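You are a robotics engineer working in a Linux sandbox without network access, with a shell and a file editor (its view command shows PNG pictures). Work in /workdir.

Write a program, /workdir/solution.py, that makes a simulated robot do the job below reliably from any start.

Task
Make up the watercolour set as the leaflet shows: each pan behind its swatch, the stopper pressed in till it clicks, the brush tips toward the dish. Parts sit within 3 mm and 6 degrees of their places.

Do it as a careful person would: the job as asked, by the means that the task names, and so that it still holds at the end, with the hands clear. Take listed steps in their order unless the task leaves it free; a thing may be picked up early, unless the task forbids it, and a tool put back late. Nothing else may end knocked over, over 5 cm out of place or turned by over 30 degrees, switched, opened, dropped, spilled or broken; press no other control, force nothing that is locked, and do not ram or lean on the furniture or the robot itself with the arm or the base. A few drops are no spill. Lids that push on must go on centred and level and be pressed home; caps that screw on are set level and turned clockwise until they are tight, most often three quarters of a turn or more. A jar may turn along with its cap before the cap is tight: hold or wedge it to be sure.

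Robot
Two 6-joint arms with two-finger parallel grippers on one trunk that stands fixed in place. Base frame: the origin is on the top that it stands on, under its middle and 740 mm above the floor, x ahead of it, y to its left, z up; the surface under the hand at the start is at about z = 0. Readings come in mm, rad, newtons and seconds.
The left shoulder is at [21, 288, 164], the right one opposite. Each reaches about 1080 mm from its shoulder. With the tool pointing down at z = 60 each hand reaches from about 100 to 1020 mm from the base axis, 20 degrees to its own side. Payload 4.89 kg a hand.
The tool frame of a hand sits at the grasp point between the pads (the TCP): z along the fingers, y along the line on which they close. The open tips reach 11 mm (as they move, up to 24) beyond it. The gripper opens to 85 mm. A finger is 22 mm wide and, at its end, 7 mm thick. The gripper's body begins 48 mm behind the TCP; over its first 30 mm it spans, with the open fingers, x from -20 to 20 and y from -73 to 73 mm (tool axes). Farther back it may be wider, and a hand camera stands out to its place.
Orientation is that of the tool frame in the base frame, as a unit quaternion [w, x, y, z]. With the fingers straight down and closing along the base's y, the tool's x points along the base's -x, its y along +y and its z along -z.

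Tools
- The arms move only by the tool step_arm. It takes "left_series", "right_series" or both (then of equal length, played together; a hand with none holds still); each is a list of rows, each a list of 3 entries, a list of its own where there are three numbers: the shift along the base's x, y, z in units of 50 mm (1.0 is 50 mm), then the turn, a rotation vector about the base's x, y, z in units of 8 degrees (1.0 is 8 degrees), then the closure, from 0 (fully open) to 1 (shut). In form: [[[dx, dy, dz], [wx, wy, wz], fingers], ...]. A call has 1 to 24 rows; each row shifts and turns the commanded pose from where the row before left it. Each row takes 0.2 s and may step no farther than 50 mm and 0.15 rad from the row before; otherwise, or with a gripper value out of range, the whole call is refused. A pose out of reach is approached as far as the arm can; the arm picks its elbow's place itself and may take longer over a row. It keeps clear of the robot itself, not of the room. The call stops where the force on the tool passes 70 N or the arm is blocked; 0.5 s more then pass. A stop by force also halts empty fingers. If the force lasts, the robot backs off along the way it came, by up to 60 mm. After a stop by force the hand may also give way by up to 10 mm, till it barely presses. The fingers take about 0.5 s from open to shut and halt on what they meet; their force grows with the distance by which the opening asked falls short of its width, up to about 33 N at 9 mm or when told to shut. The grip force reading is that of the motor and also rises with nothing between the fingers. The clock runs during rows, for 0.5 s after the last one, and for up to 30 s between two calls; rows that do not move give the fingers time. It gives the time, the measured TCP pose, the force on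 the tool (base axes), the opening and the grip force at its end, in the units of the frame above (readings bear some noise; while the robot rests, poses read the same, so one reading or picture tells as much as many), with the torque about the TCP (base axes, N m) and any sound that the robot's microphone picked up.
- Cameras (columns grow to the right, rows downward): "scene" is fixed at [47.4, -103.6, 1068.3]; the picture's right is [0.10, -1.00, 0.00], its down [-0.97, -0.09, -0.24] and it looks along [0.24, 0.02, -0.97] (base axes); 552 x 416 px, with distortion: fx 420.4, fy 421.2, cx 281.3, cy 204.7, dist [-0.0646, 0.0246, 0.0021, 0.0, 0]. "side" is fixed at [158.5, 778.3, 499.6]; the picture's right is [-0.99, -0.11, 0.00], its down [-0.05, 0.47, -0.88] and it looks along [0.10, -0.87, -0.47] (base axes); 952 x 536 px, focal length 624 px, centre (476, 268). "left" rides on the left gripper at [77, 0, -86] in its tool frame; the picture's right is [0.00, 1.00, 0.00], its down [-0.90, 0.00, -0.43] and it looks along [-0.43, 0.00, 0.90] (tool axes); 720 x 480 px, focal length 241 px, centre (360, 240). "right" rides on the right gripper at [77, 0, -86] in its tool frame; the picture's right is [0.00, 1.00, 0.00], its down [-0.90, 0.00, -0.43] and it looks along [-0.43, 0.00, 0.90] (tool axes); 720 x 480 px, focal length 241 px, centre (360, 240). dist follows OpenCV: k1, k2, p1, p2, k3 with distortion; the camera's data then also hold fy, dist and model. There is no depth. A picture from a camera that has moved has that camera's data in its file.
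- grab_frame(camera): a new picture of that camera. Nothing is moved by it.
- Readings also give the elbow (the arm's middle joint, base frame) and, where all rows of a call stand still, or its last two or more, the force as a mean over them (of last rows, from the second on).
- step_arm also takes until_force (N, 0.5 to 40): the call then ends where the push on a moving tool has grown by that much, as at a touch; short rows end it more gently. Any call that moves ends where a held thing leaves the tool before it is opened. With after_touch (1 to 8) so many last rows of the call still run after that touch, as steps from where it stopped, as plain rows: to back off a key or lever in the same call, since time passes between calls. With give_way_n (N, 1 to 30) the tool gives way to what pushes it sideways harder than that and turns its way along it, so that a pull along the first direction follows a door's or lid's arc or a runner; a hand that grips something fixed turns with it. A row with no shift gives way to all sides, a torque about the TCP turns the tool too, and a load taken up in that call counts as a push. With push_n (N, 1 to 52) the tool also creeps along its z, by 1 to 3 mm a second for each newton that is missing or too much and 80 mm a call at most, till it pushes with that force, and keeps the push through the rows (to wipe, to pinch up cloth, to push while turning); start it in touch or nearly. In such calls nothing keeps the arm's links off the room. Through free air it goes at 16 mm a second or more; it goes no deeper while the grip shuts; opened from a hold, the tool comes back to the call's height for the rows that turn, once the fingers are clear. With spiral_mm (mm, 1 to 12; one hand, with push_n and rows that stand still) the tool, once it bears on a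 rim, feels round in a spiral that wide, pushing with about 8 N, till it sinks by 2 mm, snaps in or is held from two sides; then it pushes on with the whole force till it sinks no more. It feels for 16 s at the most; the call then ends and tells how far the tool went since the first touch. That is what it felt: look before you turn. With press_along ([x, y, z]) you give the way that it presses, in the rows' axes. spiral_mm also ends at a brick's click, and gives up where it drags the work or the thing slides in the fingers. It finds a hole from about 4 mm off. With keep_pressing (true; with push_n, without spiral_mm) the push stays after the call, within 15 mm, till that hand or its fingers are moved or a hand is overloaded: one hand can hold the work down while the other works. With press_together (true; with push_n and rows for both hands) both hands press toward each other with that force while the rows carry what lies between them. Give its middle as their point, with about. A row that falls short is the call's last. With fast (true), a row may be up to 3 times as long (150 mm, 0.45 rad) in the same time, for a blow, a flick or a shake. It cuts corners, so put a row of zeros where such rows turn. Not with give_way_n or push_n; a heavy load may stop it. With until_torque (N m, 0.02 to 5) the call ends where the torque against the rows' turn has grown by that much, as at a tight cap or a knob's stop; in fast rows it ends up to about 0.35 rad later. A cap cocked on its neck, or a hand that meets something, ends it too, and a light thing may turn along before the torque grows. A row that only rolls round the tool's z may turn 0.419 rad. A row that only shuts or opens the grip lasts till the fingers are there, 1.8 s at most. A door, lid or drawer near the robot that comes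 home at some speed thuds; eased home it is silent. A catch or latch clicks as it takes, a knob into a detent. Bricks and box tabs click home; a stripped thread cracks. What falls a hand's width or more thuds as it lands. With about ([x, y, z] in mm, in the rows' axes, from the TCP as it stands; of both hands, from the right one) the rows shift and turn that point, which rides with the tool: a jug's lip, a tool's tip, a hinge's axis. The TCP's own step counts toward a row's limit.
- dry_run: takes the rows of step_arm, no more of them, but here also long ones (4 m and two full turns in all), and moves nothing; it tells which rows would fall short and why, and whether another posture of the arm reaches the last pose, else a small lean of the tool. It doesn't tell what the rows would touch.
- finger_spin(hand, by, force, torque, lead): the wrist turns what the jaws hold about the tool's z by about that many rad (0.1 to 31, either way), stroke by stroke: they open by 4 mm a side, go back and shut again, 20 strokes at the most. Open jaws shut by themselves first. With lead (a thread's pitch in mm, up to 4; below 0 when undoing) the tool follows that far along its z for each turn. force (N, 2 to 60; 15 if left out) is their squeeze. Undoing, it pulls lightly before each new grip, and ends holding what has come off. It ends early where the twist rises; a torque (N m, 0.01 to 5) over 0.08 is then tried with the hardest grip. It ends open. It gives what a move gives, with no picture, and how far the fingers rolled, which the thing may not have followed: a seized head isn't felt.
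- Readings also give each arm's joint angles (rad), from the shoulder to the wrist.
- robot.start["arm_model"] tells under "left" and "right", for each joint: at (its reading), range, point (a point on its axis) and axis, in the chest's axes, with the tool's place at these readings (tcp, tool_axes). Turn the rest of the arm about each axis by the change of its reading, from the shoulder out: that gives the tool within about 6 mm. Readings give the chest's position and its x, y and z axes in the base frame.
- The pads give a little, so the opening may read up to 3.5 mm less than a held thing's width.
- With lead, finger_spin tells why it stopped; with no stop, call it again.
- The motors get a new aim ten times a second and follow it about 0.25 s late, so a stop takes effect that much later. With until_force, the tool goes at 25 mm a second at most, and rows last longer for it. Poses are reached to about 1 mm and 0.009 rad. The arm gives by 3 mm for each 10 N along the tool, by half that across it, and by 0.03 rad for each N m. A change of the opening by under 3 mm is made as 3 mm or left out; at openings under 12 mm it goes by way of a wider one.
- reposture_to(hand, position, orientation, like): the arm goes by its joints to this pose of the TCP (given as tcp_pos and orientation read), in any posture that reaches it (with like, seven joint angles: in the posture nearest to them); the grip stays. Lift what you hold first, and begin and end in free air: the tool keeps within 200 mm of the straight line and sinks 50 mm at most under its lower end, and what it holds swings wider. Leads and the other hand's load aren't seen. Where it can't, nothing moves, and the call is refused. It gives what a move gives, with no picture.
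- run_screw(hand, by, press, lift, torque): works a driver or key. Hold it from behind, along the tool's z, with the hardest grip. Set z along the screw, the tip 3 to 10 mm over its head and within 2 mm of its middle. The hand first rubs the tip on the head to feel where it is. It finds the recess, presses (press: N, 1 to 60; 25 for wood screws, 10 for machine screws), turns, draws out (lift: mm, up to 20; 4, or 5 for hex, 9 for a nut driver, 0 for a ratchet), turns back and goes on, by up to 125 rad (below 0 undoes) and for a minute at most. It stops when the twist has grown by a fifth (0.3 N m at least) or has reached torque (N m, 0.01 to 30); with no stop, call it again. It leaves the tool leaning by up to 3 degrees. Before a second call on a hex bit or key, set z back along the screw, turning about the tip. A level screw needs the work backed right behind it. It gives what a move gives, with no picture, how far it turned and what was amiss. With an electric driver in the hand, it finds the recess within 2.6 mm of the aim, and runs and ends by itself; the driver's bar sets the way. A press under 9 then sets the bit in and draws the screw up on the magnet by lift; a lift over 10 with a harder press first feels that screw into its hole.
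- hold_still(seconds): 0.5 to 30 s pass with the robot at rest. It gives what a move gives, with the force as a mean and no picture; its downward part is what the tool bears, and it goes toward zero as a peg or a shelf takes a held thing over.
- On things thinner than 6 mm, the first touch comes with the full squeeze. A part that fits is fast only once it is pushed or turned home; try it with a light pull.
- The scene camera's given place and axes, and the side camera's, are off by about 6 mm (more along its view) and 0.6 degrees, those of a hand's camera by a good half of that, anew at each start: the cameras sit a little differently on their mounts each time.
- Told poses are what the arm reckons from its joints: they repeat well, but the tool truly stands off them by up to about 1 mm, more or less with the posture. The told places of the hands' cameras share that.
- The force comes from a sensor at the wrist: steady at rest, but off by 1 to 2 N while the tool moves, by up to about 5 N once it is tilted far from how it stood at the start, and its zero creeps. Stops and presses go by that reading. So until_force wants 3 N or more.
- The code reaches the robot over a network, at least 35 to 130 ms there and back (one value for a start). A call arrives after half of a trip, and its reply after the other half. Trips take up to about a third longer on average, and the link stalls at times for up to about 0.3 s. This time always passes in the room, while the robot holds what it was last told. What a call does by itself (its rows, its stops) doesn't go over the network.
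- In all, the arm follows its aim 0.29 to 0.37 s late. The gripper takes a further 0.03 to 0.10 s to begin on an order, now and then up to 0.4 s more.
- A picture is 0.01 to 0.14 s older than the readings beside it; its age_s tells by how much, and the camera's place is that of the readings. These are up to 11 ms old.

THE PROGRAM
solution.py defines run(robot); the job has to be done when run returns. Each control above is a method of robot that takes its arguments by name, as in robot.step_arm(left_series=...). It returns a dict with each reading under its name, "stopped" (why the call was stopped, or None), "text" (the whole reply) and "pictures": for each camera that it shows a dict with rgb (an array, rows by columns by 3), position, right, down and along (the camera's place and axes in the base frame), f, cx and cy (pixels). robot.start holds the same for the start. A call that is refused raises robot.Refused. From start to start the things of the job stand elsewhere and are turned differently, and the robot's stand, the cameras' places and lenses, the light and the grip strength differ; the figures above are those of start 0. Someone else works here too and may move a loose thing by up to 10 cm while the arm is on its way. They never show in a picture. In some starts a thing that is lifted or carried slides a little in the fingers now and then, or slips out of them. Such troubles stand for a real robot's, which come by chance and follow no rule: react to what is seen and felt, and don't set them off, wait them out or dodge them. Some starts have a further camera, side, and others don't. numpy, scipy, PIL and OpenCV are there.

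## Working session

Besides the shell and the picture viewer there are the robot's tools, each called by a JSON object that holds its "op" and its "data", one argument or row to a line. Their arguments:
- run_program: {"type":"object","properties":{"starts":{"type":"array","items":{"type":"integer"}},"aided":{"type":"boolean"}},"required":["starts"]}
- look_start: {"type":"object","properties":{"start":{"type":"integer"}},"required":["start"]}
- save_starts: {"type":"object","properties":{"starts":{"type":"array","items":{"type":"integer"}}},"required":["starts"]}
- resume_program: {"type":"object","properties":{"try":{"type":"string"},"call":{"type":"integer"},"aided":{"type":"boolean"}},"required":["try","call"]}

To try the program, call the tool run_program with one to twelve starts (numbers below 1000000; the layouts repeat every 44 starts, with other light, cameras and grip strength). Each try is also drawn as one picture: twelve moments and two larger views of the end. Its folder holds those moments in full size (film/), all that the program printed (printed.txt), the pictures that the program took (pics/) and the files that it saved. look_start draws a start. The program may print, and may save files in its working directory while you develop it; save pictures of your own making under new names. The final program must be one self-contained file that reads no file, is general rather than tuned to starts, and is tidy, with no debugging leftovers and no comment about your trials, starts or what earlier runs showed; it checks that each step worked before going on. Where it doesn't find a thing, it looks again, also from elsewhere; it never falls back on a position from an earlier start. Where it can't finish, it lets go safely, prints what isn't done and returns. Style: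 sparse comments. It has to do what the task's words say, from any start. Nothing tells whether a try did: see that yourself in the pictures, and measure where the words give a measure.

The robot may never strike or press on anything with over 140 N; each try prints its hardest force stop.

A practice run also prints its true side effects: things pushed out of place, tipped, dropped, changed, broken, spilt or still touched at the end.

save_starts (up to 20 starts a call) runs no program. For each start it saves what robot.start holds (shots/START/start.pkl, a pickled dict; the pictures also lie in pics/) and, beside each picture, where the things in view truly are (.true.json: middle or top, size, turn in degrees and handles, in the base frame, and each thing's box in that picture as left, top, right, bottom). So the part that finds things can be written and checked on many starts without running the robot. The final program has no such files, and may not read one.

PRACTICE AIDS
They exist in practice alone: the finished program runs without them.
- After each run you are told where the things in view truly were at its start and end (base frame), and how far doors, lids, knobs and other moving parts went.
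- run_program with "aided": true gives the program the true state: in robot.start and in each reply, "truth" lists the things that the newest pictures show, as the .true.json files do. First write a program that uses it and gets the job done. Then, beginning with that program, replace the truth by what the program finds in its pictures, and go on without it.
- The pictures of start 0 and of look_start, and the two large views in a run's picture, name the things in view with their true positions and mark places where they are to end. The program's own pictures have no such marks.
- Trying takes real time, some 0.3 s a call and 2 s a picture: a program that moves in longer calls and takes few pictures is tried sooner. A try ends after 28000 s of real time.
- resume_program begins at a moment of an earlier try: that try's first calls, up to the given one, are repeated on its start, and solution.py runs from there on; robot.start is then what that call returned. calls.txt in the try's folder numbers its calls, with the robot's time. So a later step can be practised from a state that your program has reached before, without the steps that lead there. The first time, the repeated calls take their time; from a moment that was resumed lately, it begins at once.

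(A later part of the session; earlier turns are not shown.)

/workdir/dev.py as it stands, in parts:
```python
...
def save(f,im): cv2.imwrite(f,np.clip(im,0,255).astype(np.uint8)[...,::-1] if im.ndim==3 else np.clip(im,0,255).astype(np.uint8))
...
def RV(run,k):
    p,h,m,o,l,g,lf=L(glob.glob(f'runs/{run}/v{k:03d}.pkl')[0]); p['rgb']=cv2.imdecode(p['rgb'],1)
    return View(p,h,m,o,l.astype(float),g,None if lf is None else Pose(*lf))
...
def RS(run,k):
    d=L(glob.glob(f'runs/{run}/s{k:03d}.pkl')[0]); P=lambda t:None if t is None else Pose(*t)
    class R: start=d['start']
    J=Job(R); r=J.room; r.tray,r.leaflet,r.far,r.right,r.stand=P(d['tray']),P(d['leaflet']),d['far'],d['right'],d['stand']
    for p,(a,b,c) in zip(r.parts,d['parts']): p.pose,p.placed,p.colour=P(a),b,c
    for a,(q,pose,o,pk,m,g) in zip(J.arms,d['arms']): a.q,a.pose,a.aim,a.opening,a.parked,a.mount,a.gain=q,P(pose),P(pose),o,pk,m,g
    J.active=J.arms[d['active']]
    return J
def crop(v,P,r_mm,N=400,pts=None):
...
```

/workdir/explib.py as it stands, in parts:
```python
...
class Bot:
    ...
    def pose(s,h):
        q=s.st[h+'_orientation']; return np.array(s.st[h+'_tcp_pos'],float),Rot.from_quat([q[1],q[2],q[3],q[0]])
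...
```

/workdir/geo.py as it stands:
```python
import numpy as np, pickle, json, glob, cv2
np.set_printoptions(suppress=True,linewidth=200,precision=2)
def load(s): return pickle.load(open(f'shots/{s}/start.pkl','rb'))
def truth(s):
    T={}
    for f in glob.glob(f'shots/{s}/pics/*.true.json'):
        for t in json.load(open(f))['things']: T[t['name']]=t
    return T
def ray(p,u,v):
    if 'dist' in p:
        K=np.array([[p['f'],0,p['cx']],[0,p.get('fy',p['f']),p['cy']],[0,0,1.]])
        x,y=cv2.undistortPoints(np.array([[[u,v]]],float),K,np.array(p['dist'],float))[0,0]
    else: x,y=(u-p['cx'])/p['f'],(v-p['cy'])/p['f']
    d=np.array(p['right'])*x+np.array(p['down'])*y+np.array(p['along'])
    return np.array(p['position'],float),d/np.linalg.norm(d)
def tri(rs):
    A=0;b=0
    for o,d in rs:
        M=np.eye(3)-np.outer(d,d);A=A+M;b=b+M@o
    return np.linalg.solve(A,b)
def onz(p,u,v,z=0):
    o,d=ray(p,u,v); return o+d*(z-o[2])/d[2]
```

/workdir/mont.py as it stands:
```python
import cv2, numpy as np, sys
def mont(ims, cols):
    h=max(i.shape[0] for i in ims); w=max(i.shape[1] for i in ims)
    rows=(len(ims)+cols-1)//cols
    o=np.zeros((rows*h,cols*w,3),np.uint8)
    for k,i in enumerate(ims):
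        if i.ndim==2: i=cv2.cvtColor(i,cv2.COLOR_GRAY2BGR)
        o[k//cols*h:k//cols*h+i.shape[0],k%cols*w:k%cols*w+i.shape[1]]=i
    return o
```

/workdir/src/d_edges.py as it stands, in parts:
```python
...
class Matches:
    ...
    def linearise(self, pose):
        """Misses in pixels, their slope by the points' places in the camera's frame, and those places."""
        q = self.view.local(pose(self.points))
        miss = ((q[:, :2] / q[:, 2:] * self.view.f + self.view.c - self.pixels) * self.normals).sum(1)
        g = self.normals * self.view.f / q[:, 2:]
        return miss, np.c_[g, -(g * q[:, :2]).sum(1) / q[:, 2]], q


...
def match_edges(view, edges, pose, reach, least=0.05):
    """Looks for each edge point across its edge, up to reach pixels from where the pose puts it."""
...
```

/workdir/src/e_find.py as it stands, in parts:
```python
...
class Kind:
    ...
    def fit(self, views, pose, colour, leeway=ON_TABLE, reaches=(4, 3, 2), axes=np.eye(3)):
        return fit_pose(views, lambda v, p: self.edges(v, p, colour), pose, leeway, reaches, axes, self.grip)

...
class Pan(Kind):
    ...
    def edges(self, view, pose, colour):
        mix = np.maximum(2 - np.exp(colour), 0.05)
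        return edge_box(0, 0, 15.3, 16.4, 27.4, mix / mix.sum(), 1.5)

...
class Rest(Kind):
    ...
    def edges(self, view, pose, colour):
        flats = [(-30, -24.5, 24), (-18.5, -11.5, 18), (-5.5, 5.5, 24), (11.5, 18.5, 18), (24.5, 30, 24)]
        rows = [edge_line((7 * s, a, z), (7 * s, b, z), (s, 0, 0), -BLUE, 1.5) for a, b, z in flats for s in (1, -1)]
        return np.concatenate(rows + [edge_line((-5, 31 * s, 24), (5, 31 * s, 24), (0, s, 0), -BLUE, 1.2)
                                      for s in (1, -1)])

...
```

{"op": "run_program", "data": {
  "starts": [1,2,3,4,6,7,8,14]
}}

```text
start 1: the program ran to its end; ended at 4107 s after 3274 calls; force stops 0; side effects: none; picture: runs/014_start1/film.png
truly, at the start (base frame, mm): yellow paint pan middle [130.0, 183.0, 8.0], turned -52.0 degrees; orange paint pan middle [128.0, 234.0, 8.0], turned -81.0 degrees; red paint pan middle [316.0, 284.0, 8.0], turned -91.0 degrees; pink paint pan middle [247.0, 380.0, 8.0], turned -85.0 degrees; purple paint pan middle [367.0, 184.0, 8.0], turned -5.0 degrees; blue paint pan middle [197.0, 387.0, 8.0], turned -101.0 degrees; teal paint pan middle [262.0, 280.0, 8.0], turned -63.0 degrees; green paint pan middle [308.0, 183.0, 8.0], turned -118.0 degrees; beige paint pan middle [177.0, 281.0, 8.0], turned -101.0 degrees; brown paint pan middle [256.0, 337.0, 8.0], turned -88.0 degrees; grey paint pan middle [210.0, 169.0, 8.0], turned -114.0 degrees; black paint pan middle [222.0, 231.0, 8.0], turned -131.0 degrees; mixing dish middle [91.0, -235.0, 9.0], turned -93.0 degrees; water pot middle [34.0, -155.0, 21.0], turned 70.0 degrees; brush rest middle [118.0, 65.0, 12.0], turned -164.0 degrees; small cane brush middle [343.0,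 -252.0, 24.0], turned -90.0 degrees
truly, at the end (base frame, mm): yellow paint pan middle [333.0, 112.0, 20.0], turned 89.0 degrees; orange paint pan middle [333.0, 85.0, 20.0], turned 89.0 degrees; red paint pan middle [332.0, 58.0, 20.0], turned -91.0 degrees; pink paint pan middle [300.0, -381.0, 8.0], turned -91.0 degrees; purple paint pan middle [300.0, -381.0, 23.0], turned -90.0 degrees; blue paint pan middle [481.0, -261.0, 8.0], turned 90.0 degrees; teal paint pan middle [481.0, -260.0, 22.0], turned 96.0 degrees; green paint pan middle [302.0, 200.0, 8.0], turned -91.0 degrees; beige paint pan middle [304.0, 201.0, 23.0], turned -91.0 degrees; brown paint pan middle [305.0, 200.0, 37.0], turned -92.0 degrees; grey paint pan middle [363.0, 177.0, 8.0], turned 64.0 degrees; black paint pan middle [299.0, 202.0, 52.0], turned -93.0 degrees; mixing dish middle [321.0, 359.0, 9.0], turned 64.0 degrees; water pot middle [481.0, -258.0, 51.0], turned 15.0 degrees; brush rest middle [293.0, 405.0, 7.0], turned -73.0 degrees; small cane brush middle [343.0, -252.0, 24.0], turned -90.0 degrees
                                                                                                                                                                                                                                                                                                                                                                                                                                                                                                                                                                                                                                                                                                                                                                                                                                                                                                                                                                                                                                                                                                                                                                                                                                                                                                                                  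                                                                                                                                                                                                                                                                                                                                                                                                                                                                                                                                                                                                                                                                                                                                                                                                                                                                                                                                                                                                                                                                                                                                                                                                                                                             
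end

start 2: the program ran to its end; ended at 582 s after 504 calls; force stops 0; side effects: none; picture: runs/014_start2/film.png
truly, at the start (base frame, mm): yellow paint pan middle [367.0, 169.0, 8.0], turned 144.0 degrees; orange paint pan middle [225.0, 261.0, 8.0], turned -84.0 degrees; red paint pan middle [454.0, 290.0, 8.0], turned -61.0 degrees; pink paint pan middle [359.0, 359.0, 8.0], turned 35.0 degrees; purple paint pan middle [447.0, 183.0, 8.0], turned -80.0 degrees; blue paint pan middle [275.0, 330.0, 8.0], turned -134.0 degrees; teal paint pan middle [388.0, 285.0, 8.0], turned -86.0 degrees; green paint pan middle [433.0, 236.0, 8.0], turned -97.0 degrees; beige paint pan middle [210.0, 166.0, 8.0], turned -129.0 degrees; brown paint pan middle [516.0, 353.0, 8.0], turned -112.0 degrees; grey paint pan middle [294.0, 210.0, 8.0], turned -64.0 degrees; black paint pan middle [324.0, 264.0, 8.0], turned -154.0 degrees; mixing dish middle [205.0, -269.0, 9.0], turned -87.0 degrees; water pot middle [187.0, -21.0, 21.0], turned -104.0 degrees; brush rest middle [160.0, -102.0, 12.0], turned -80.0 degrees; small cane brush middle [443.0, -252.0, 24.0], turned -90.0 degrees
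truly, at the end (base frame, mm): yellow paint pan middle [419.0, 108.0, 20.0], turned -90.0 degrees; orange paint pan middle [419.0, 81.0, 20.0], turned 90.0 degrees; red paint pan middle [419.0, 54.0, 20.0], turned 90.0 degrees; pink paint pan middle [419.0, 27.0, 20.0], turned -90.0 degrees; purple paint pan middle [419.0, 0.0, 20.0], turned -90.0 degrees; blue paint pan middle [419.0, -26.0, 20.0], turned -90.0 degrees; teal paint pan middle [367.0, 108.0, 20.0], turned 90.0 degrees; green paint pan middle [367.0, 81.0, 20.0], turned 90.0 degrees; beige paint pan middle [367.0, 54.0, 20.0], turned -90.0 degrees; brown paint pan middle [367.0, 27.0, 20.0], turned -90.0 degrees; grey paint pan middle [367.0, 1.0, 20.0], turned -90.0 degrees; black paint pan middle [367.0, -27.0, 20.0], turned 90.0 degrees; mixing dish middle [315.0, -87.0, 21.0], turned 98.0 degrees; water pot middle [404.0, -87.0, 33.0], turned -104.0 degrees; brush rest middle [302.0, 26.0, 24.0], turned 91.0 degrees; small cane brush middle [317.0, 35.0, 36.0], turned -90.0 degrees
                                                                                                                                                                                                                                                                                                                                                                                                                                                                                                                                                                                                                                                                                                                                                                                                                                                                                                                                                                                                                                                                                                                                                                                                                                                                                                                                                                                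                                                                                                                                                                                                                                                                                                                                                                                                                                                                                                                                                                                                                                                                                                                                                                                                                                                                                                                                                                                                                                                                                                                                                                                                               
end

start 3: the program ran to its end; ended at 721 s after 589 calls; force stops 0; side effects: none; picture: runs/014_start3/film.png
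truly, at the start (base frame, mm): yellow paint pan middle [486.0, 102.0, 8.0], turned -130.0 degrees; orange paint pan middle [292.0, 230.0, 8.0], turned -77.0 degrees; red paint pan middle [359.0, 184.0, 8.0], turned -129.0 degrees; pink paint pan middle [242.0, 229.0, 8.0], turned -98.0 degrees; purple paint pan middle [461.0, 170.0, 8.0], turned -113.0 degrees; blue paint pan middle [274.0, 341.0, 8.0], turned -105.0 degrees; teal paint pan middle [359.0, 300.0, 8.0], turned 22.0 degrees; green paint pan middle [415.0, 268.0, 8.0], turned -73.0 degrees; beige paint pan middle [172.0, 181.0, 8.0], turned -72.0 degrees; brown paint pan middle [471.0, 309.0, 8.0], turned -68.0 degrees; grey paint pan middle [232.0, 87.0, 8.0], turned -92.0 degrees; black paint pan middle [283.0, 155.0, 8.0], turned -88.0 degrees; mixing dish middle [217.0, -323.0, 9.0], turned -107.0 degrees; water pot middle [219.0, -217.0, 21.0], turned 131.0 degrees; brush rest middle [350.0, -367.0, 12.0], turned 90.0 degrees; small cane brush middle [443.0, -252.0, 24.0], turned -90.0 degrees
truly, at the end (base frame, mm): yellow paint pan middle [419.0, 108.0, 20.0], turned -90.0 degrees; orange paint pan middle [419.0, 81.0, 20.0], turned -90.0 degrees; red paint pan middle [419.0, 54.0, 20.0], turned -90.0 degrees; pink paint pan middle [419.0, 27.0, 20.0], turned -91.0 degrees; purple paint pan middle [419.0, 0.0, 20.0], turned 90.0 degrees; blue paint pan middle [419.0, -27.0, 20.0], turned 91.0 degrees; teal paint pan middle [367.0, 108.0, 20.0], turned 90.0 degrees; green paint pan middle [367.0, 81.0, 20.0], turned 90.0 degrees; beige paint pan middle [367.0, 54.0, 20.0], turned 90.0 degrees; brown paint pan middle [367.0, 27.0, 20.0], turned -90.0 degrees; grey paint pan middle [232.0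, 87.0, 8.0], turned -92.0 degrees; black paint pan middle [367.0, -27.0, 20.0], turned -90.0 degrees; mixing dish middle [315.0, -88.0, 21.0], turned -77.0 degrees; water pot middle [404.0, -88.0, 33.0], turned 45.0 degrees; brush rest middle [302.0, 88.0, 24.0], turned -90.0 degrees; small cane brush middle [318.0, 35.0, 36.0], turned -90.0 degrees
                                                                                                                                                                                                                                                                                                                                                                                                                                                                                                                                                                                                                                                                                                                                                                                                                                                                                                                                                                                                                                                                                                                                                                                                                                                                                                                                                                                                                                                                                                                                                                                                                                                                                                                                                                                                                                                                                                                                                                                                                                                                                                                               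                                                                                                                                                                                                                                                                                                                                                                                                                                                                
end

start 4: the program ran to its end; ended at 588 s after 487 calls; force stops 0; side effects: none; picture: runs/014_start4/film.png
truly, at the start (base frame, mm): yellow paint pan middle [352.0, 158.0, 8.0], turned -101.0 degrees; orange paint pan middle [185.0, 212.0, 8.0], turned -107.0 degrees; red paint pan middle [454.0, 285.0, 8.0], turned -108.0 degrees; pink paint pan middle [302.0, 238.0, 8.0], turned -112.0 degrees; purple paint pan middle [430.0, 190.0, 8.0], turned -91.0 degrees; blue paint pan middle [327.0, 371.0, 8.0], turned -59.0 degrees; teal paint pan middle [384.0, 289.0, 8.0], turned -90.0 degrees; green paint pan middle [487.0, 237.0, 8.0], turned -109.0 degrees; beige paint pan middle [233.0, 310.0, 8.0], turned -120.0 degrees; brown paint pan middle [393.0, 382.0, 8.0], turned -61.0 degrees; grey paint pan middle [274.0, 193.0, 8.0], turned -78.0 degrees; black paint pan middle [367.0, 219.0, 8.0], turned -104.0 degrees; mixing dish middle [210.0, -251.0, 9.0], turned -54.0 degrees; water pot middle [193.0, 41.0, 21.0], turned 160.0 degrees; brush rest middle [487.0, -128.0, 12.0], turned 25.0 degrees; small cane brush middle [443.0, -252.0, 24.0], turned -90.0 degrees
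truly, at the end (base frame, mm): yellow paint pan middle [419.0, 108.0, 20.0], turned -90.0 degrees; orange paint pan middle [419.0, 81.0, 20.0], turned 90.0 degrees; red paint pan middle [419.0, 54.0, 20.0], turned -90.0 degrees; pink paint pan middle [419.0, 27.0, 20.0], turned -91.0 degrees; purple paint pan middle [419.0, 0.0, 20.0], turned -90.0 degrees; blue paint pan middle [419.0, -27.0, 20.0], turned -90.0 degrees; teal paint pan middle [367.0, 108.0, 20.0], turned -91.0 degrees; green paint pan middle [367.0, 81.0, 20.0], turned -90.0 degrees; beige paint pan middle [367.0, 54.0, 20.0], turned -90.0 degrees; brown paint pan middle [367.0, 27.0, 20.0], turned -90.0 degrees; grey paint pan middle [367.0, 0.0, 20.0], turned -91.0 degrees; black paint pan middle [367.0, -27.0, 20.0], turned 90.0 degrees; mixing dish middle [315.0, -87.0, 21.0], turned 158.0 degrees; water pot middle [403.0, -88.0, 33.0], turned 159.0 degrees; brush rest middle [302.0, 88.0, 24.0], turned -90.0 degrees; small cane brush middle [317.0, 34.0, 36.0], turned -90.0 degrees
                                                                                                                                                                                                                                                                                                                                                                                                                                                                                                                                                                                                                                                                                                                                                                                                                                                                                                                                                                                                                                                                                                                                                                                                                                                                                                                                                                            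                                                                                                                                                                                                                                                                                                                                                                                                                                                                                                                                                                                                                                                                                                                                                                                                                                                                                                                                                                                                                                                                                                                                                                                                                   
end

start 6: the program ran to its end; ended at 853 s after 738 calls; force stops 0; side effects: none; picture: runs/014_start6/film.png
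truly, at the start (base frame, mm): yellow paint pan middle [352.0, 222.0, 8.0], turned -95.0 degrees; orange paint pan middle [286.0, 286.0, 8.0], turned -142.0 degrees; red paint pan middle [476.0, 326.0, 8.0], turned -99.0 degrees; pink paint pan middle [330.0, 434.0, 8.0], turned -58.0 degrees; purple paint pan middle [464.0, 229.0, 8.0], turned 108.0 degrees; blue paint pan middle [176.0, 395.0, 8.0], turned -73.0 degrees; teal paint pan middle [409.0, 333.0, 8.0], turned -83.0 degrees; green paint pan middle [351.0, 331.0, 8.0], turned -109.0 degrees; beige paint pan middle [189.0, 343.0, 8.0], turned -60.0 degrees; brown paint pan middle [443.0, 395.0, 8.0], turned -64.0 degrees; grey paint pan middle [218.0, 169.0, 8.0], turned -66.0 degrees; black paint pan middle [303.0, 213.0, 8.0], turned -99.0 degrees; mixing dish middle [348.0, -146.0, 9.0], turned -59.0 degrees; water pot middle [196.0, 49.0, 21.0], turned 75.0 degrees; brush rest middle [112.0, -236.0, 12.0], turned 111.0 degrees; small cane brush middle [443.0, -202.0, 24.0], turned -90.0 degrees
truly, at the end (base frame, mm): yellow paint pan middle [423.0, 159.0, 20.0], turned -89.0 degrees; orange paint pan middle [423.0, 133.0, 20.0], turned -89.0 degrees; red paint pan middle [424.0, 105.0, 20.0], turned -89.0 degrees; pink paint pan middle [424.0, 79.0, 20.0], turned -89.0 degrees; purple paint pan middle [425.0, 51.0, 20.0], turned 91.0 degrees; blue paint pan middle [425.0, 25.0, 20.0], turned 91.0 degrees; teal paint pan middle [371.0, 158.0, 20.0], turned -89.0 degrees; green paint pan middle [371.0, 132.0, 20.0], turned -89.0 degrees; beige paint pan middle [372.0, 105.0, 20.0], turned -89.0 degrees; brown paint pan middle [372.0, 78.0, 20.0], turned -89.0 degrees; grey paint pan middle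 [373.0, 51.0, 20.0], turned -89.0 degrees; black paint pan middle [373.0, 24.0, 20.0], turned 91.0 degrees; mixing dish middle [323.0, -38.0, 21.0], turned 149.0 degrees; water pot middle [404.0, -19.0, 38.0], turned -16.0 degrees; brush rest middle [307.0, 137.0, 24.0], turned 91.0 degrees; small cane brush middle [323.0, 86.0, 36.0], turned -89.0 degrees
                                                                                                                                                                                                                                                                                                                                                                                                                                                                                                                                                                                                                                                                                                                                                                                                                                                                                                                                                                                                                                                                                                                                                                                                                                                                                                                                                                                                                                                                                                                                                                                                                                                                                                                                                                                                                                                                                                                                                                                                                                                                                                                        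                                                                                                                                                                                                                                                                                                                                                                                                                                                                       
end

start 7: the program ran to its end; ended at 619 s after 502 calls; force stops 0; side effects: none; picture: runs/014_start7/film.png
truly, at the start (base frame, mm): yellow paint pan middle [339.0, 185.0, 8.0], turned -86.0 degrees; orange paint pan middle [208.0, 96.0, 8.0], turned -117.0 degrees; red paint pan middle [491.0, 280.0, 8.0], turned 66.0 degrees; pink paint pan middle [467.0, 225.0, 8.0], turned -81.0 degrees; purple paint pan middle [499.0, 166.0, 8.0], turned -65.0 degrees; blue paint pan middle [234.0, 245.0, 8.0], turned -67.0 degrees; teal paint pan middle [379.0, 283.0, 8.0], turned -114.0 degrees; green paint pan middle [403.0, 215.0, 8.0], turned 46.0 degrees; beige paint pan middle [296.0, 253.0, 8.0], turned -98.0 degrees; brown paint pan middle [318.0, 323.0, 8.0], turned -35.0 degrees; grey paint pan middle [267.0, 166.0, 8.0], turned -132.0 degrees; black paint pan middle [353.0, 231.0, 8.0], turned -97.0 degrees; mixing dish middle [175.0, -215.0, 9.0], turned 121.0 degrees; water pot middle [367.0, -215.0, 21.0], turned 155.0 degrees; brush rest middle [475.0, -54.0, 12.0], turned -2.0 degrees; small cane brush middle [443.0, -252.0, 24.0], turned -90.0 degrees
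truly, at the end (base frame, mm): yellow paint pan middle [419.0, 109.0, 20.0], turned 90.0 degrees; orange paint pan middle [419.0, 82.0, 20.0], turned 90.0 degrees; red paint pan middle [419.0, 54.0, 20.0], turned 90.0 degrees; pink paint pan middle [419.0, 27.0, 20.0], turned -90.0 degrees; purple paint pan middle [419.0, 1.0, 20.0], turned -90.0 degrees; blue paint pan middle [419.0, -27.0, 20.0], turned -90.0 degrees; teal paint pan middle [367.0, 109.0, 20.0], turned -91.0 degrees; green paint pan middle [367.0, 81.0, 20.0], turned 90.0 degrees; beige paint pan middle [367.0, 54.0, 20.0], turned 90.0 degrees; brown paint pan middle [367.0, 28.0, 20.0], turned -89.0 degrees; grey paint pan middle [368.0, 1.0, 20.0], turned 90.0 degrees; black paint pan middle [367.0, -26.0, 20.0], turned -89.0 degrees; mixing dish middle [315.0, -87.0, 21.0], turned -30.0 degrees; water pot middle [404.0, -88.0, 33.0], turned 96.0 degrees; brush rest middle [302.0, 89.0, 24.0], turned 90.0 degrees; small cane brush middle [317.0, 35.0, 36.0], turned -91.0 degrees
                                                                                                                                                                                                                                                                                                                                                                                                                                                                                                                                                                                                                                                                                                                                                                                                                                                                                                                                                                                                                                                                                                                                                                                                                                                                                                                                                                                  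                                                                                                                                                                                                                                                                                                                                                                                                                                                                                                                                                                                                                                                                                                                                                                                                                                                                                                                                                                                                                                                                                                                                                                                                             
end

start 8: the program ran to its end; ended at 777 s after 606 calls; force stops 0; side effects: none; picture: runs/014_start8/film.png
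truly, at the start (base frame, mm): yellow paint pan middle [169.0, 144.0, 8.0], turned -112.0 degrees; orange paint pan middle [110.0, 210.0, 8.0], turned -115.0 degrees; red paint pan middle [440.0, 234.0, 8.0], turned 116.0 degrees; pink paint pan middle [287.0, 401.0, 8.0], turned 96.0 degrees; purple paint pan middle [304.0, 240.0, 8.0], turned -101.0 degrees; blue paint pan middle [161.0, 344.0, 8.0], turned -156.0 degrees; teal paint pan middle [240.0, 284.0, 8.0], turned -106.0 degrees; green paint pan middle [353.0, 268.0, 8.0], turned -87.0 degrees; beige paint pan middle [124.0, 269.0, 8.0], turned -103.0 degrees; brown paint pan middle [402.0, 400.0, 8.0], turned -82.0 degrees; grey paint pan middle [111.0, 157.0, 8.0], turned -125.0 degrees; black paint pan middle [417.0, 299.0, 8.0], turned -125.0 degrees; mixing dish middle [240.0, -290.0, 9.0], turned -59.0 degrees; water pot middle [306.0, -368.0, 21.0], turned 95.0 degrees; brush rest middle [92.0, -27.0, 12.0], turned -63.0 degrees; small cane brush middle [393.0, -202.0, 24.0], turned -90.0 degrees
truly, at the end (base frame, mm): yellow paint pan middle [373.0, 154.0, 20.0], turned -89.0 degrees; orange paint pan middle [373.0, 127.0, 20.0], turned 91.0 degrees; red paint pan middle [374.0, 100.0, 20.0], turned -89.0 degrees; pink paint pan middle [375.0, 73.0, 20.0], turned 91.0 degrees; purple paint pan middle [375.0, 46.0, 20.0], turned 91.0 degrees; blue paint pan middle [376.0, 19.0, 20.0], turned -89.0 degrees; teal paint pan middle [321.0, 153.0, 20.0], turned -89.0 degrees; green paint pan middle [321.0, 126.0, 20.0], turned 91.0 degrees; beige paint pan middle [322.0, 99.0, 20.0], turned -88.0 degrees; brown paint pan middle [322.0, 72.0, 20.0], turned -89.0 degrees; grey paint pan middle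 [323.0, 45.0, 20.0], turned -89.0 degrees; black paint pan middle [324.0, 18.0, 20.0], turned 91.0 degrees; mixing dish middle [274.0, -45.0, 21.0], turned -117.0 degrees; water pot middle [333.0, -29.0, 38.0], turned 32.0 degrees; brush rest middle [258.0, 132.0, 27.0], turned 91.0 degrees; small cane brush middle [272.0, 79.0, 37.0], turned -88.0 degrees
                                                                                                                                                                                                                                                                                                                                                                                                                                                                                                                                                                                                                                                                                                                                                                                                                                                                                                                                                                                                                                                                                                                                                                                                                                                                                                                                                                                                                                                                                                                                                                                                                                                                                                                                                                                                                                                                                                                                                                                                                                                                                                                        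                                                                                                                                                                                                                                                                                                                                                                                                                                                                       
end

start 14: the program ran to its end; ended at 647 s after 551 calls; force stops 0; side effects: none; picture: runs/014_start14/film.png
truly, at the start (base frame, mm): yellow paint pan middle [257.0, 165.0, 8.0], turned 12.0 degrees; orange paint pan middle [132.0, 240.0, 8.0], turned -79.0 degrees; red paint pan middle [319.0, 273.0, 8.0], turned -89.0 degrees; pink paint pan middle [228.0, 378.0, 8.0], turned -94.0 degrees; purple paint pan middle [353.0, 185.0, 8.0], turned 35.0 degrees; blue paint pan middle [136.0, 322.0, 8.0], turned -122.0 degrees; teal paint pan middle [198.0, 241.0, 8.0], turned -86.0 degrees; green paint pan middle [268.0, 274.0, 8.0], turned -79.0 degrees; beige paint pan middle [202.0, 319.0, 8.0], turned -73.0 degrees; brown paint pan middle [297.0, 372.0, 8.0], turned -113.0 degrees; grey paint pan middle [128.0, 44.0, 8.0], turned -134.0 degrees; black paint pan middle [171.0, 192.0, 8.0], turned -124.0 degrees; mixing dish middle [179.0, -338.0, 9.0], turned -90.0 degrees; water pot middle [110.0, 167.0, 21.0], turned -142.0 degrees; brush rest middle [16.0, -136.0, 12.0], turned 135.0 degrees; small cane brush middle [343.0, -252.0, 24.0], turned -90.0 degrees
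truly, at the end (base frame, mm): yellow paint pan middle [320.0, 108.0, 20.0], turned 89.0 degrees; orange paint pan middle [320.0, 82.0, 20.0], turned -90.0 degrees; red paint pan middle [320.0, 54.0, 20.0], turned 90.0 degrees; pink paint pan middle [320.0, 27.0, 20.0], turned -90.0 degrees; purple paint pan middle [320.0, 1.0, 20.0], turned -90.0 degrees; blue paint pan middle [319.0, -27.0, 20.0], turned 90.0 degrees; teal paint pan middle [268.0, 108.0, 20.0], turned 89.0 degrees; green paint pan middle [268.0, 82.0, 20.0], turned 89.0 degrees; beige paint pan middle [268.0, 55.0, 20.0], turned -90.0 degrees; brown paint pan middle [267.0, 28.0, 20.0], turned 90.0 degrees; grey paint pan middle [268.0, 1.0, 20.0], turned -90.0 degrees; black paint pan middle [267.0, -26.0, 20.0], turned -90.0 degrees; mixing dish middle [216.0, -87.0, 21.0], turned -62.0 degrees; water pot middle [303.0, -87.0, 33.0], turned -170.0 degrees; brush rest middle [203.0, 27.0, 24.0], turned 90.0 degrees; small cane brush middle [188.0, 36.0, 36.0], turned -90.0 degrees
                                                                                                                                                                                                                                                                                                                                                                                                                                                                                                                                                                                                                                                                                                                                                                                                                                                                                                                                                                                                                                                                                                                                                                                                                                                                                                                                                                                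                                                                                                                                                                                                                                                                                                                                                                                                                                                                                                                                                                                                                                                                                                                                                                                                                                                                                                                                                                                                                                                                                                                                                                                                               
end
```

```bash
cd /workdir; N=22 python st.py 014
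```

```text
== 014_start1 retries 2/4
    v30 pink pan down 3
    v31 pink pan tray 0.99 [ 1.5  2.6 -0. ]
    v31 pink pan seated 0.8 [ 0.4 -2.5 -0. ] 1.35
    v31 (right,0,0p0) pink pan: the pink pan does not sit in its place
    v34 pink pan pre 0.86 [-0.4 -3.1]
    v34 STOP 230.1 [320.5  25.3  50.6] stopped in row 3 (right hand): the held thing left the tool; the commanded pose is now the measured one
    v34 (right,0,0p0) pink pan: the fingers missed the pink pan
    v37 pink pan pre 1.0 [0.2 3.4]
    v38 STOP 255.5 [323.9  33.2  73.2] stopped in row 3 (left hand): the held thing left the tool; the commanded pose is now the measured one
    v38 (left,180,0p0) pink pan: stopped in row 3 (left hand): the held thing left the tool; the commanded pose is now the measured one
    v54 pink pan pre 0.56 [0.6 1.8]
    v54 (right,0,12p0) pink pan: the fingers missed the pink pan
    v59 pink pan tray 0.48 [ 0.6  2.4 -0. ]
    v59 (left,180,-12p0) pink pan: the tray is not where it was
    v63 pink pan held 0.5
    v64 pink pan tray 0.48 [0.6 2.4 0.1]
    v64 (left,180,0p0) pink pan: the tray is not where it was
    v69 pink pan tray 0.49 [ 0.4  2.4 -0. ]
    v69 (left,180,0p0) pink pan: the tray is not where it was
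    v72 purple pan tray 0.42 [0.5 2.5 0.3]
    v72 (left,0,0p0) purple pan: the tray is not where it was
    v88 purple pan pre 0.5 [0.4 0.9]
== 014_start2 retries 3/19
    v35 blue pan hand 1.0 slid [ 0.2 -0.  -2.2] [ 0. -1.  0.]
    v43 green pan hand 1.0 slid [ 0.   0.1 -1.5] [ 0. -0.  0.]
    v49 (left,0,0p0) brown pan: the fingers missed the brown pan
    v54 brown pan hand 1.0 slid [ 0.1 -0.  -2.3] [-0. -1. -0.]
    v55 brown pan hand 1.0 slid [ 0.1 -0.  -2.2] [-0. -1. -0.]
    v94 (right,180,0p0) Not done: []
== 014_start3 retries 2/18
    v16 orange pan pre 0.0 [0. 0.]
    v16 (left,180,0p0) orange pan: the orange pan is not where it was
    v58 (left,180,0p0) grey pan: the fingers met something at the grey pan
    v61 (left,0,0p0) grey pan: the fingers met something at the grey pan
    v64 (left,180,-12p0) grey pan: the fingers met something at the grey pan
    v67 (right,0,0p0) grey pan: the fingers met something at the grey pan
    v70 (right,180,0p0) grey pan: the fingers met something at the grey pan
    v73 (right,0,-12p0) grey pan: the fingers met something at the grey pan
    v76 (right,0,12p0) grey pan: the fingers met something at the grey pan
    v101 back brush pre 0.65 [-0.8  0.3]
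    v105 front brush pre 0.65 [-1.   0.6]
    v108 (right,180,0p0) Not done: ['grey pan']
== 014_start4 retries 1/19
    v59 black pan hand 1.0 slid [ 0.1  0.  -2.4] [ 0. -1. -0.]
    v75 left rest hand 1.0 slid [-0.2  0.  -2.1] [ 0. -0. -0.]
    v88 (right,180,0p0) Not done: []
== 014_start6 retries 5/19
    v17 STOP 91.7 [418.8 157.7  42.2] stopped in row 3 (left hand): it sank and bears again, or is held from two sides; the commanded pose is now the measured
    v17 yellow pan down 3
    v35 (left,180,-48p0) blue pan: the fingers met something at the blue pan
    v42 blue pan hand 1.0 slid [ 0.1  0.1 -1.6] [-0. -1. -0.]
    v54 beige pan hand 0.98 slid [ 0.9 -0.   2. ] [-0. -7. -0.]
    v66 grey pan down 3
    v67 grey pan tray 0.96 [2.8 0.6 0.4]
    v67 grey pan seated 0.82 [ 0.3 -2.8 -0.4] 0.87
    v67 (left,180,0p0) grey pan: the grey pan does not sit in its place
    v70 grey pan pre 0.98 [-0.2  2.6]
    v71 STOP 489.0 [370.   53.6  68.9] stopped in row 3 (left hand): the held thing left the tool; the commanded pose is now the measured one
    v71 (left,180,0p0) grey pan: stopped in row 3 (left hand): the held thing left the tool; the commanded pose is now the measured one
    v74 grey pan pre 0.96 [-0.3 -3. ]
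    v74 (left,0,0p0) grey pan: the fingers missed the grey pan
    v77 grey pan pre 0.62 [-2.8  0.6]
    v77 (left,-90,-12p0) grey pan: the fingers missed the grey pan
    v80 grey pan pre 0.82 [ 2.  -3.4]
    v80 (right,0,0p0) grey pan: the fingers missed the grey pan
    v83 grey pan pre 1.0 [0.4 3.5]
    v83 (right,180,0p0) grey pan: the fingers missed the grey pan
    v86 (right,0,-12p0) grey pan: the fingers missed the grey pan
    v89 black pan tray 0.89 [3.4 0.2 0. ]
== 014_start7 retries 2/19
    v14 yellow pan hand 1.0 slid [ 0.5 -0.1 -0. ] [-0. -4. -0.]
    v70 stopper pre 0.0 [0. 0.]
    v70 (right,0,0p0) stopper: the stopper is not where it was
    v94 (right,180,0p0) Not done: []
== 014_start8 retries 2/19
    v54 grey pan hand 0.91 slid [-0.2  0.1 -1.7] [-0.  1. -0.]
    v71 stopper seated 0.42 [ 1.1 -0.5  0. ] -3.96
    v71 (left,240,0p0) stopper: the stopper does not sit in its place
    v99 (left,240,0p0) stopper: the stopper was not found
    v101 left rest held 0.56
    v102 left rest hand 0.68 slid [  0.2  -0.4 -13.6] [-3. -0.  0.]
    v109 right rest down 3
    v113 back brush tray 0.83 [ 7.2 -4.9 -0.3]
    v114 back brush hand 0.78 slid [ 0.2  0.1 -1.8] [-0.  3. -0.]
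    v115 back brush seated 0.63 [ 2.1  0.6 -0.1] 0.36
    v119 (left,0,0p0) Not done: ['stopper']
== 014_start14 retries 4/19
    v22 STOP 114.7 [321.4  77.7  43.9] stopped in row 3 (left hand): it sank and bears again, or is held from two sides; the commanded pose is now the measure
    v22 orange pan down 3
    v78 stopper seated 0.58 [ 0.5  0.7 -0.1] -2.79
    v94 front brush held 0.57
    v96 (right,180,0p0) Not done: []
```

```bash
cd /workdir && p(){ sed -n "/\[$2\]/,/\[$3\]/p" runs/$1/printed.txt | grep -v stock | cut -c1-150; echo ---; }; p 014_start1 v24 v35; p 014_start6 v12 v19;  p 014_start6 v60 v68; p 014_start14 v16 v23
```

```text
[v24]   tray 1.0 441 [-0.12 -0.08  0.11] 0.04
seated red pan 1.0 50 [ 0.18 -0.12 -0.09] 0.58
[s3] plan pink pan ('right', 0, 0) 0 44.0 59.1 True
[v25] pre pink pan 1.0 50 [ 0.44 -0.12  0.  ]
at [-0.04  0.01  0.21]
grip 30.8 [ 0.3  -0.22  2.17]
[v26] held 1.0 [ 0.49 -0.2  30.31] bias [-0.02 -0.38 -0.03] [0.02 0.15 0.02]
[v27]   tray 1.0 358 [ 0.3  -0.26 -0.01] -0.04
  hand 1.0 slid [ 0.01 -0.    0.01] [-0.   -0.12  0.01] rel [-0.28  0.11 15.31] [ 0.13 -0.16  0.05]
  down 0 miss [ 0.04 -0.37  0.21] end [0.24 0.33 5.21] [ 0.5 -0.6  1.1] stopped in row 5 ( None
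[v28]   tray 1.0 333 [-0.04  0.11  0.04] 0.0
  hand 1.0 slid [ 0.02 -0.    0.03] [-0.01 -0.19  0.03] rel [ 0.32 -0.42  5.12] [ 0.14 -0.16  0.09]
  down 1 miss [-0.71  0.33 -0.07] end [-0.51  0.33  5.63] [ 1.2 -0.3  0. ] stopped in row 5 ( None
[v29]   tray 1.0 333 [-0.08 -0.12 -0.03] -0.01
  hand 1.0 slid [ 0.02 -0.    0.02] [-0.01 -0.18  0.04] rel [0.52 0.24 5.53] [-0.36 -0.06  0.11]
  down 2 miss [ 0.56 -0.11  0.23] end [0.56 0.39 4.73] [ 0.3  0.2 -0.2] stopped in row 5 ( None
[v30]   tray 1.0 332 [0.13 0.38 0.21] 0.04
  hand 1.0 slid [ 0.02 -0.    0.01] [-0.   -0.15  0.01] rel [-0.07 -0.62  4.72] [ 0.15 -0.18  0.  ]
  down 3 miss [ 0.1  -0.26  0.22] end [3.1  1.24 0.02] [ 0.08 -0.08  7.54]  None
[v31]   tray 0.99 398 [ 1.5   2.55 -0.03] -0.63
seated pink pan 0.8 40 [ 0.44 -2.52 -0.03] 1.35
pink pan: the pink pan does not sit in its place
[s4] plan pink pan ('right', 0, 0) 0 44.0 222.8 True
[v34] pre pink pan 0.86 43 [-0.39 -3.1  -0.  ]
at [ 0.06 -0.3  -0.59]
STOP 230.1 [320.5  25.3  50.6] stopped in row 3 (right hand): the held thing left the tool; the commanded pose is now the measured one
grip 0.0 [-0.72  0.1   5.12]
pink pan: the fingers missed the pink pan
---
[v12] pre yellow pan 1.0 50 [-0.28  0.41  0.  ]
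at [-0.35 -0.53  0.06]
grip 20.0 [-0.19 -0.39  0.38]
[v13] held 0.61 [ 0.11 -0.   30.79] bias [ 0.    0.22 -0.71] [ 1.72 -0.01  0.14]
[v14]   tray 0.99 419 [-0.1   0.55  0.48] -0.06
  hand 1.0 slid [ 0.01 -0.05  0.14] [-0.39 -0.   -0.15] rel [ 0.19  0.59 17.04] [-0.53 -0.09 -0.33]
  down 0 miss [ 0.24 -0.02 -0.25] end [ 0.14 -0.22  5.25] [-0.3  0.4  1. ] stopped in row 5 ( None
[v15]   tray 0.99 407 [ 0.27 -0.    0.32] -0.0
  hand 1.0 slid [ 0.01 -0.05  0.1 ] [-0.36 -0.01 -0.12] rel [-0.09 -0.16  5.32] [ 0.04 -0.09 -0.28]
  down 1 miss [-0.03 -0.14  0.32] end [-0.03 -0.24  5.12] [-1.   0.2  0.7] stopped in row 5 ( None
[v16]   tray 0.98 404 [-0.14 -0.18  0.38] 0.01
  hand 1.0 slid [ 0.01 -0.04  0.1 ] [-0.33 -0.01 -0.11] rel [-0.21 -0.02  5.13] [ 0.1  -0.12  0.21]
  down 2 miss [ 0.17 -0.27  0.33] end [ 0.27 -0.17  5.13] [-0.1  0.7  0.8] stopped in row 4 ( None
[v17]   tray 0.98 405 [-0.03  0.03  0.44] 0.01
  hand 1.0 slid [ 0.02 -0.04  0.08] [-0.3  -0.   -0.11] rel [-0.19  0.02  5.04] [ 0.12 -0.13  0.22]
STOP 91.7 [418.8 157.7  42.2] stopped in row 3 (left hand): it sank and bears again, or is held from two sides; the commanded pose is now the measured
  down 3 miss [-0.26 -0.74 -0.37] end [-0.76 -0.74  0.03] [-1.05  1.21  6.11] stopped in row 3 ( None
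[v18]   tray 0.99 433 [ 0.07 -0.11  0.27] -0.08
seated yellow pan 1.0 50 [ 0.16 -0.1  -0.04] -0.55
[s1] plan orange pan ('left', 0, 0) 0 44.0 94.7 True
[v19] pre orange pan 1.0 50 [-0.22  0.63  0.  ]
---
[v60]   tray 0.99 354 [-0.24  0.11  0.17] -0.03
seated brown pan 1.0 50 [-0.08 -0.09 -0.17] 0.24
[s13] plan grey pan ('left', 180, 0) 0 44.0 422.7 True
[v61] pre grey pan 1.0 50 [-0.01 -0.02  0.  ]
at [ 0.02 -0.37 -0.23]
grip 31.2 [0.72 0.39 0.25]
[v62] held 1.0 [-0.32 -0.13 29.96] bias [ 0.14  0.06 -0.23] [ 0.02 -1.13 -0.07]
[v63]   tray 0.99 266 [ 0.05 -0.06  0.  ] 0.02
  hand 0.97 slid [-0.02 -0.02  0.07] [-0.    0.13  0.05] rel [ 0.33  0.87 16.35] [0.05 0.32 0.24]
  down 0 miss [ 0.15 -0.5  -0.15] end [ 0.15 -0.1   4.25] [-0.4  0.7  1.1] stopped in row 5 ( None
[v64]   tray 0.99 238 [0.17 0.21 0.17] -0.0
  hand 1.0 slid [-0.03  0.    0.08] [-0.    0.22  0.05] rel [-0.32 -0.1   4.6 ] [ 0.09  0.44 -0.28]
  down 1 miss [ 0.15 -0.01  0.2 ] end [-0.05 -0.31  4.6 ] [ 0.4  0.  -0.4] stopped in row 5 ( None
[v65]   tray 0.98 242 [-0.01  0.01  0.12] -0.02
  hand 1.0 slid [-0.03  0.    0.08] [0.   0.23 0.09] rel [-0.22  0.03  4.29] [ 0.08 -0.05  0.27]
  down 2 miss [-0.19 -0.24  0.09] end [ 0.21 -0.54  4.09] [-0.3  0.5 -0.3] stopped in row 5 ( None
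[v66]   tray 0.99 237 [ 0.05 -0.07  0.39] 0.02
  hand 1.0 slid [-0.02  0.    0.08] [0.   0.19 0.1 ] rel [-0.57 -0.06  4.12] [-0.4  -0.13 -0.23]
  down 3 miss [-0.34 -0.84  0.03] end [ 2.46  0.26 -0.27] [-0.01  0.95  7.61]  None
[v67]   tray 0.96 292 [2.76 0.6  0.35] 0.94
seated grey pan 0.82 41 [ 0.28 -2.76 -0.36] 0.87
grey pan: the grey pan does not sit in its place
---
[v16]   tray 1.0 441 [0.05 0.04 0.17] -0.0
seated yellow pan 1.0 50 [0.3  0.52 0.02] -0.64
[s1] plan orange pan ('left', 0, 12) 0 44.0 82.6 True
[v17] pre orange pan 1.0 50 [0.87 0.65 0.  ]
at [ 0.05 -0.01  0.42]
grip 30.8 [ 0.16 -0.15  0.98]
[v18] held 1.0 [ 1.98  0.41 33.15] bias [-0.12  0.52 -0.15] [-0.02  1.04 -0.01]
[v19]   tray 0.99 413 [0.26 0.05 0.44] -0.06
  hand 1.0 slid [0.04 0.22 0.1 ] [-0.01 -0.36 -0.02] rel [ 0.75  1.37 16.38] [ 0.09 -0.33  0.45]
  down 0 miss [ 0.11  0.27 -0.26] end [0.01 0.37 4.24] [0.2 0.7 1.6] stopped in row 5 ( None
[v20]   tray 0.97 388 [-0.17 -0.05  0.31] 0.0
  hand 1.0 slid [-0.    0.33 -0.01] [-0.01  0.02 -0.03] rel [ 0.18 -0.06  4.15] [-0.11  0.34  0.07]
  down 1 miss [0.1  0.08 0.09] end [0.   0.38 4.19] [0.3 0.1 1.1] stopped in row 4 ( None
[v21]   tray 0.99 395 [-0.18 -0.21  0.47] 0.03
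  hand 1.0 slid [-0.    0.33 -0.01] [-0.01  0.02 -0.02] rel [ 0.31 -0.09  4.22] [-0.27 -0.12  0.04]
  down 2 miss [ 0.04  0.15 -0.49] end [0.04 0.05 3.81] [-0.1  0.5  1.4] stopped in row 5 ( None
[v22]   tray 0.99 397 [0.1  0.16 0.41] -0.03
  hand 1.0 slid [-0.    0.32 -0.01] [-0.01  0.03 -0.03] rel [0.21 0.04 4.15] [0.36 0.26 0.09]
STOP 114.7 [321.4  77.7  43.9] stopped in row 3 (left hand): it sank and bears again, or is held from two sides; the commanded pose is now the measure
  down 3 miss [0.37 0.26 0.16] end [ 0.87  1.66 -0.54] [-1.38 -0.75  5.82] stopped in row 3 ( None
[v23]   tray 0.99 446 [1.01 0.32 0.28] -0.03
---
```

```bash
cd /workdir && cat > u10.py <<'E'
from dev import *
ims=[]
for run,k,s,i in (('014_start1',26,3,3),('014_start14',18,1,1),('014_start6',13,0,0),('014_start6',62,13,10)):
    J=RS(run,s); part=J.room.parts[i]; v0=RV(run,k-1); v=RV(run,k)
    p0=PAN.fit([v0],part.pose,part.colour,reaches=(6,3,2)).pose
    f=PAN.fit([v],p0,part.colour)
    e=PAN.edges(v,f.pose,part.colour); m=match_edges(v,e,f.pose,3); miss=m.linearise(f.pose)[0]
    print(run,f.support,f.pose.p-p0.p,len(e),m.sought)
    for ax,sg in ((0,1),(0,-1),(1,1),(1,-1)):
        sel=np.abs(m.points[:,ax]-sg*(8.2,13.7)[ax])<0.01; print('   ',ax,sg,miss[sel])
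    ims.append(crop(v,f.pose([0,0,15]),30,450,f.pose(e[:,:3])))
save('v/a.png',np.vstack([np.hstack(ims[:2]),np.hstack(ims[2:])]))
E
python u10.py
```

```text
014_start1 1.0 [-0.01  0.11  0.  ] 50 37
    0 1 [-0.29 -0.27 -0.14 -0.03 -0.01 -0.01 -0.    0.    0.03  0.03  0.03  0.02 -0.01  0.01  0.03  0.04]
    0 -1 [-0.02 -0.02 -0.09 -0.08 -0.05 -0.09 -0.11 -0.1  -0.11 -0.15 -0.15 -0.1   0.11  0.12  0.13  0.26]
    1 1 [-0.93 -0.98 -1.05 -1.23 -1.32]
    1 -1 []
014_start14 1.0 [-0.72  0.36  0.  ] 50 41
    0 1 [-0.33 -0.33 -0.32 -0.32 -0.34 -0.34 -0.34 -0.35 -0.36 -0.36 -0.36 -0.37 -0.39 -0.39 -0.4  -0.41]
    0 -1 [-0.3  -0.3  -0.28 -0.28 -0.28 -0.29 -0.26 -0.27 -0.33 -0.31 -0.29 -0.29 -0.31 -0.28 -0.26 -0.27]
    1 1 []
    1 -1 [-1.12 -1.33 -1.44 -1.49 -1.11 -1.02 -1.16 -1.39 -1.45]
014_start6 0.6129032258064516 [-0.52 -0.28  0.  ] 50 31
    0 1 [-0.4  -1.06 -1.33 -1.77]
    0 -1 [-0.37 -0.26 -0.11 -0.03  0.02 -0.13 -0.07  0.03  0.05]
    1 1 [-0.39 -0.38 -0.33 -0.29 -0.25 -0.11 -0.07 -0.03  0.05]
    1 -1 [-1.01 -0.96 -1.   -1.   -1.01 -1.17 -1.47 -1.73 -2.03]
014_start6 1.0 [ 0.23 -0.43  0.  ] 50 38
    0 1 [-0.49 -0.35 -0.18 -0.1  -0.13 -0.11 -0.06 -0.11 -0.16 -0.22 -0.3  -0.47 -0.44 -0.39 -0.32 -0.15]
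    0 -1 [-0.08 -0.12 -0.11 -0.3  -0.35 -0.37 -0.39 -0.4  -0.43 -0.42 -0.17 -0.19 -0.15 -0.12 -0.22 -0.31]
    1 1 [ 0.49  0.12  0.01 -0.01 -0.03]
    1 -1 [-1.3]
```

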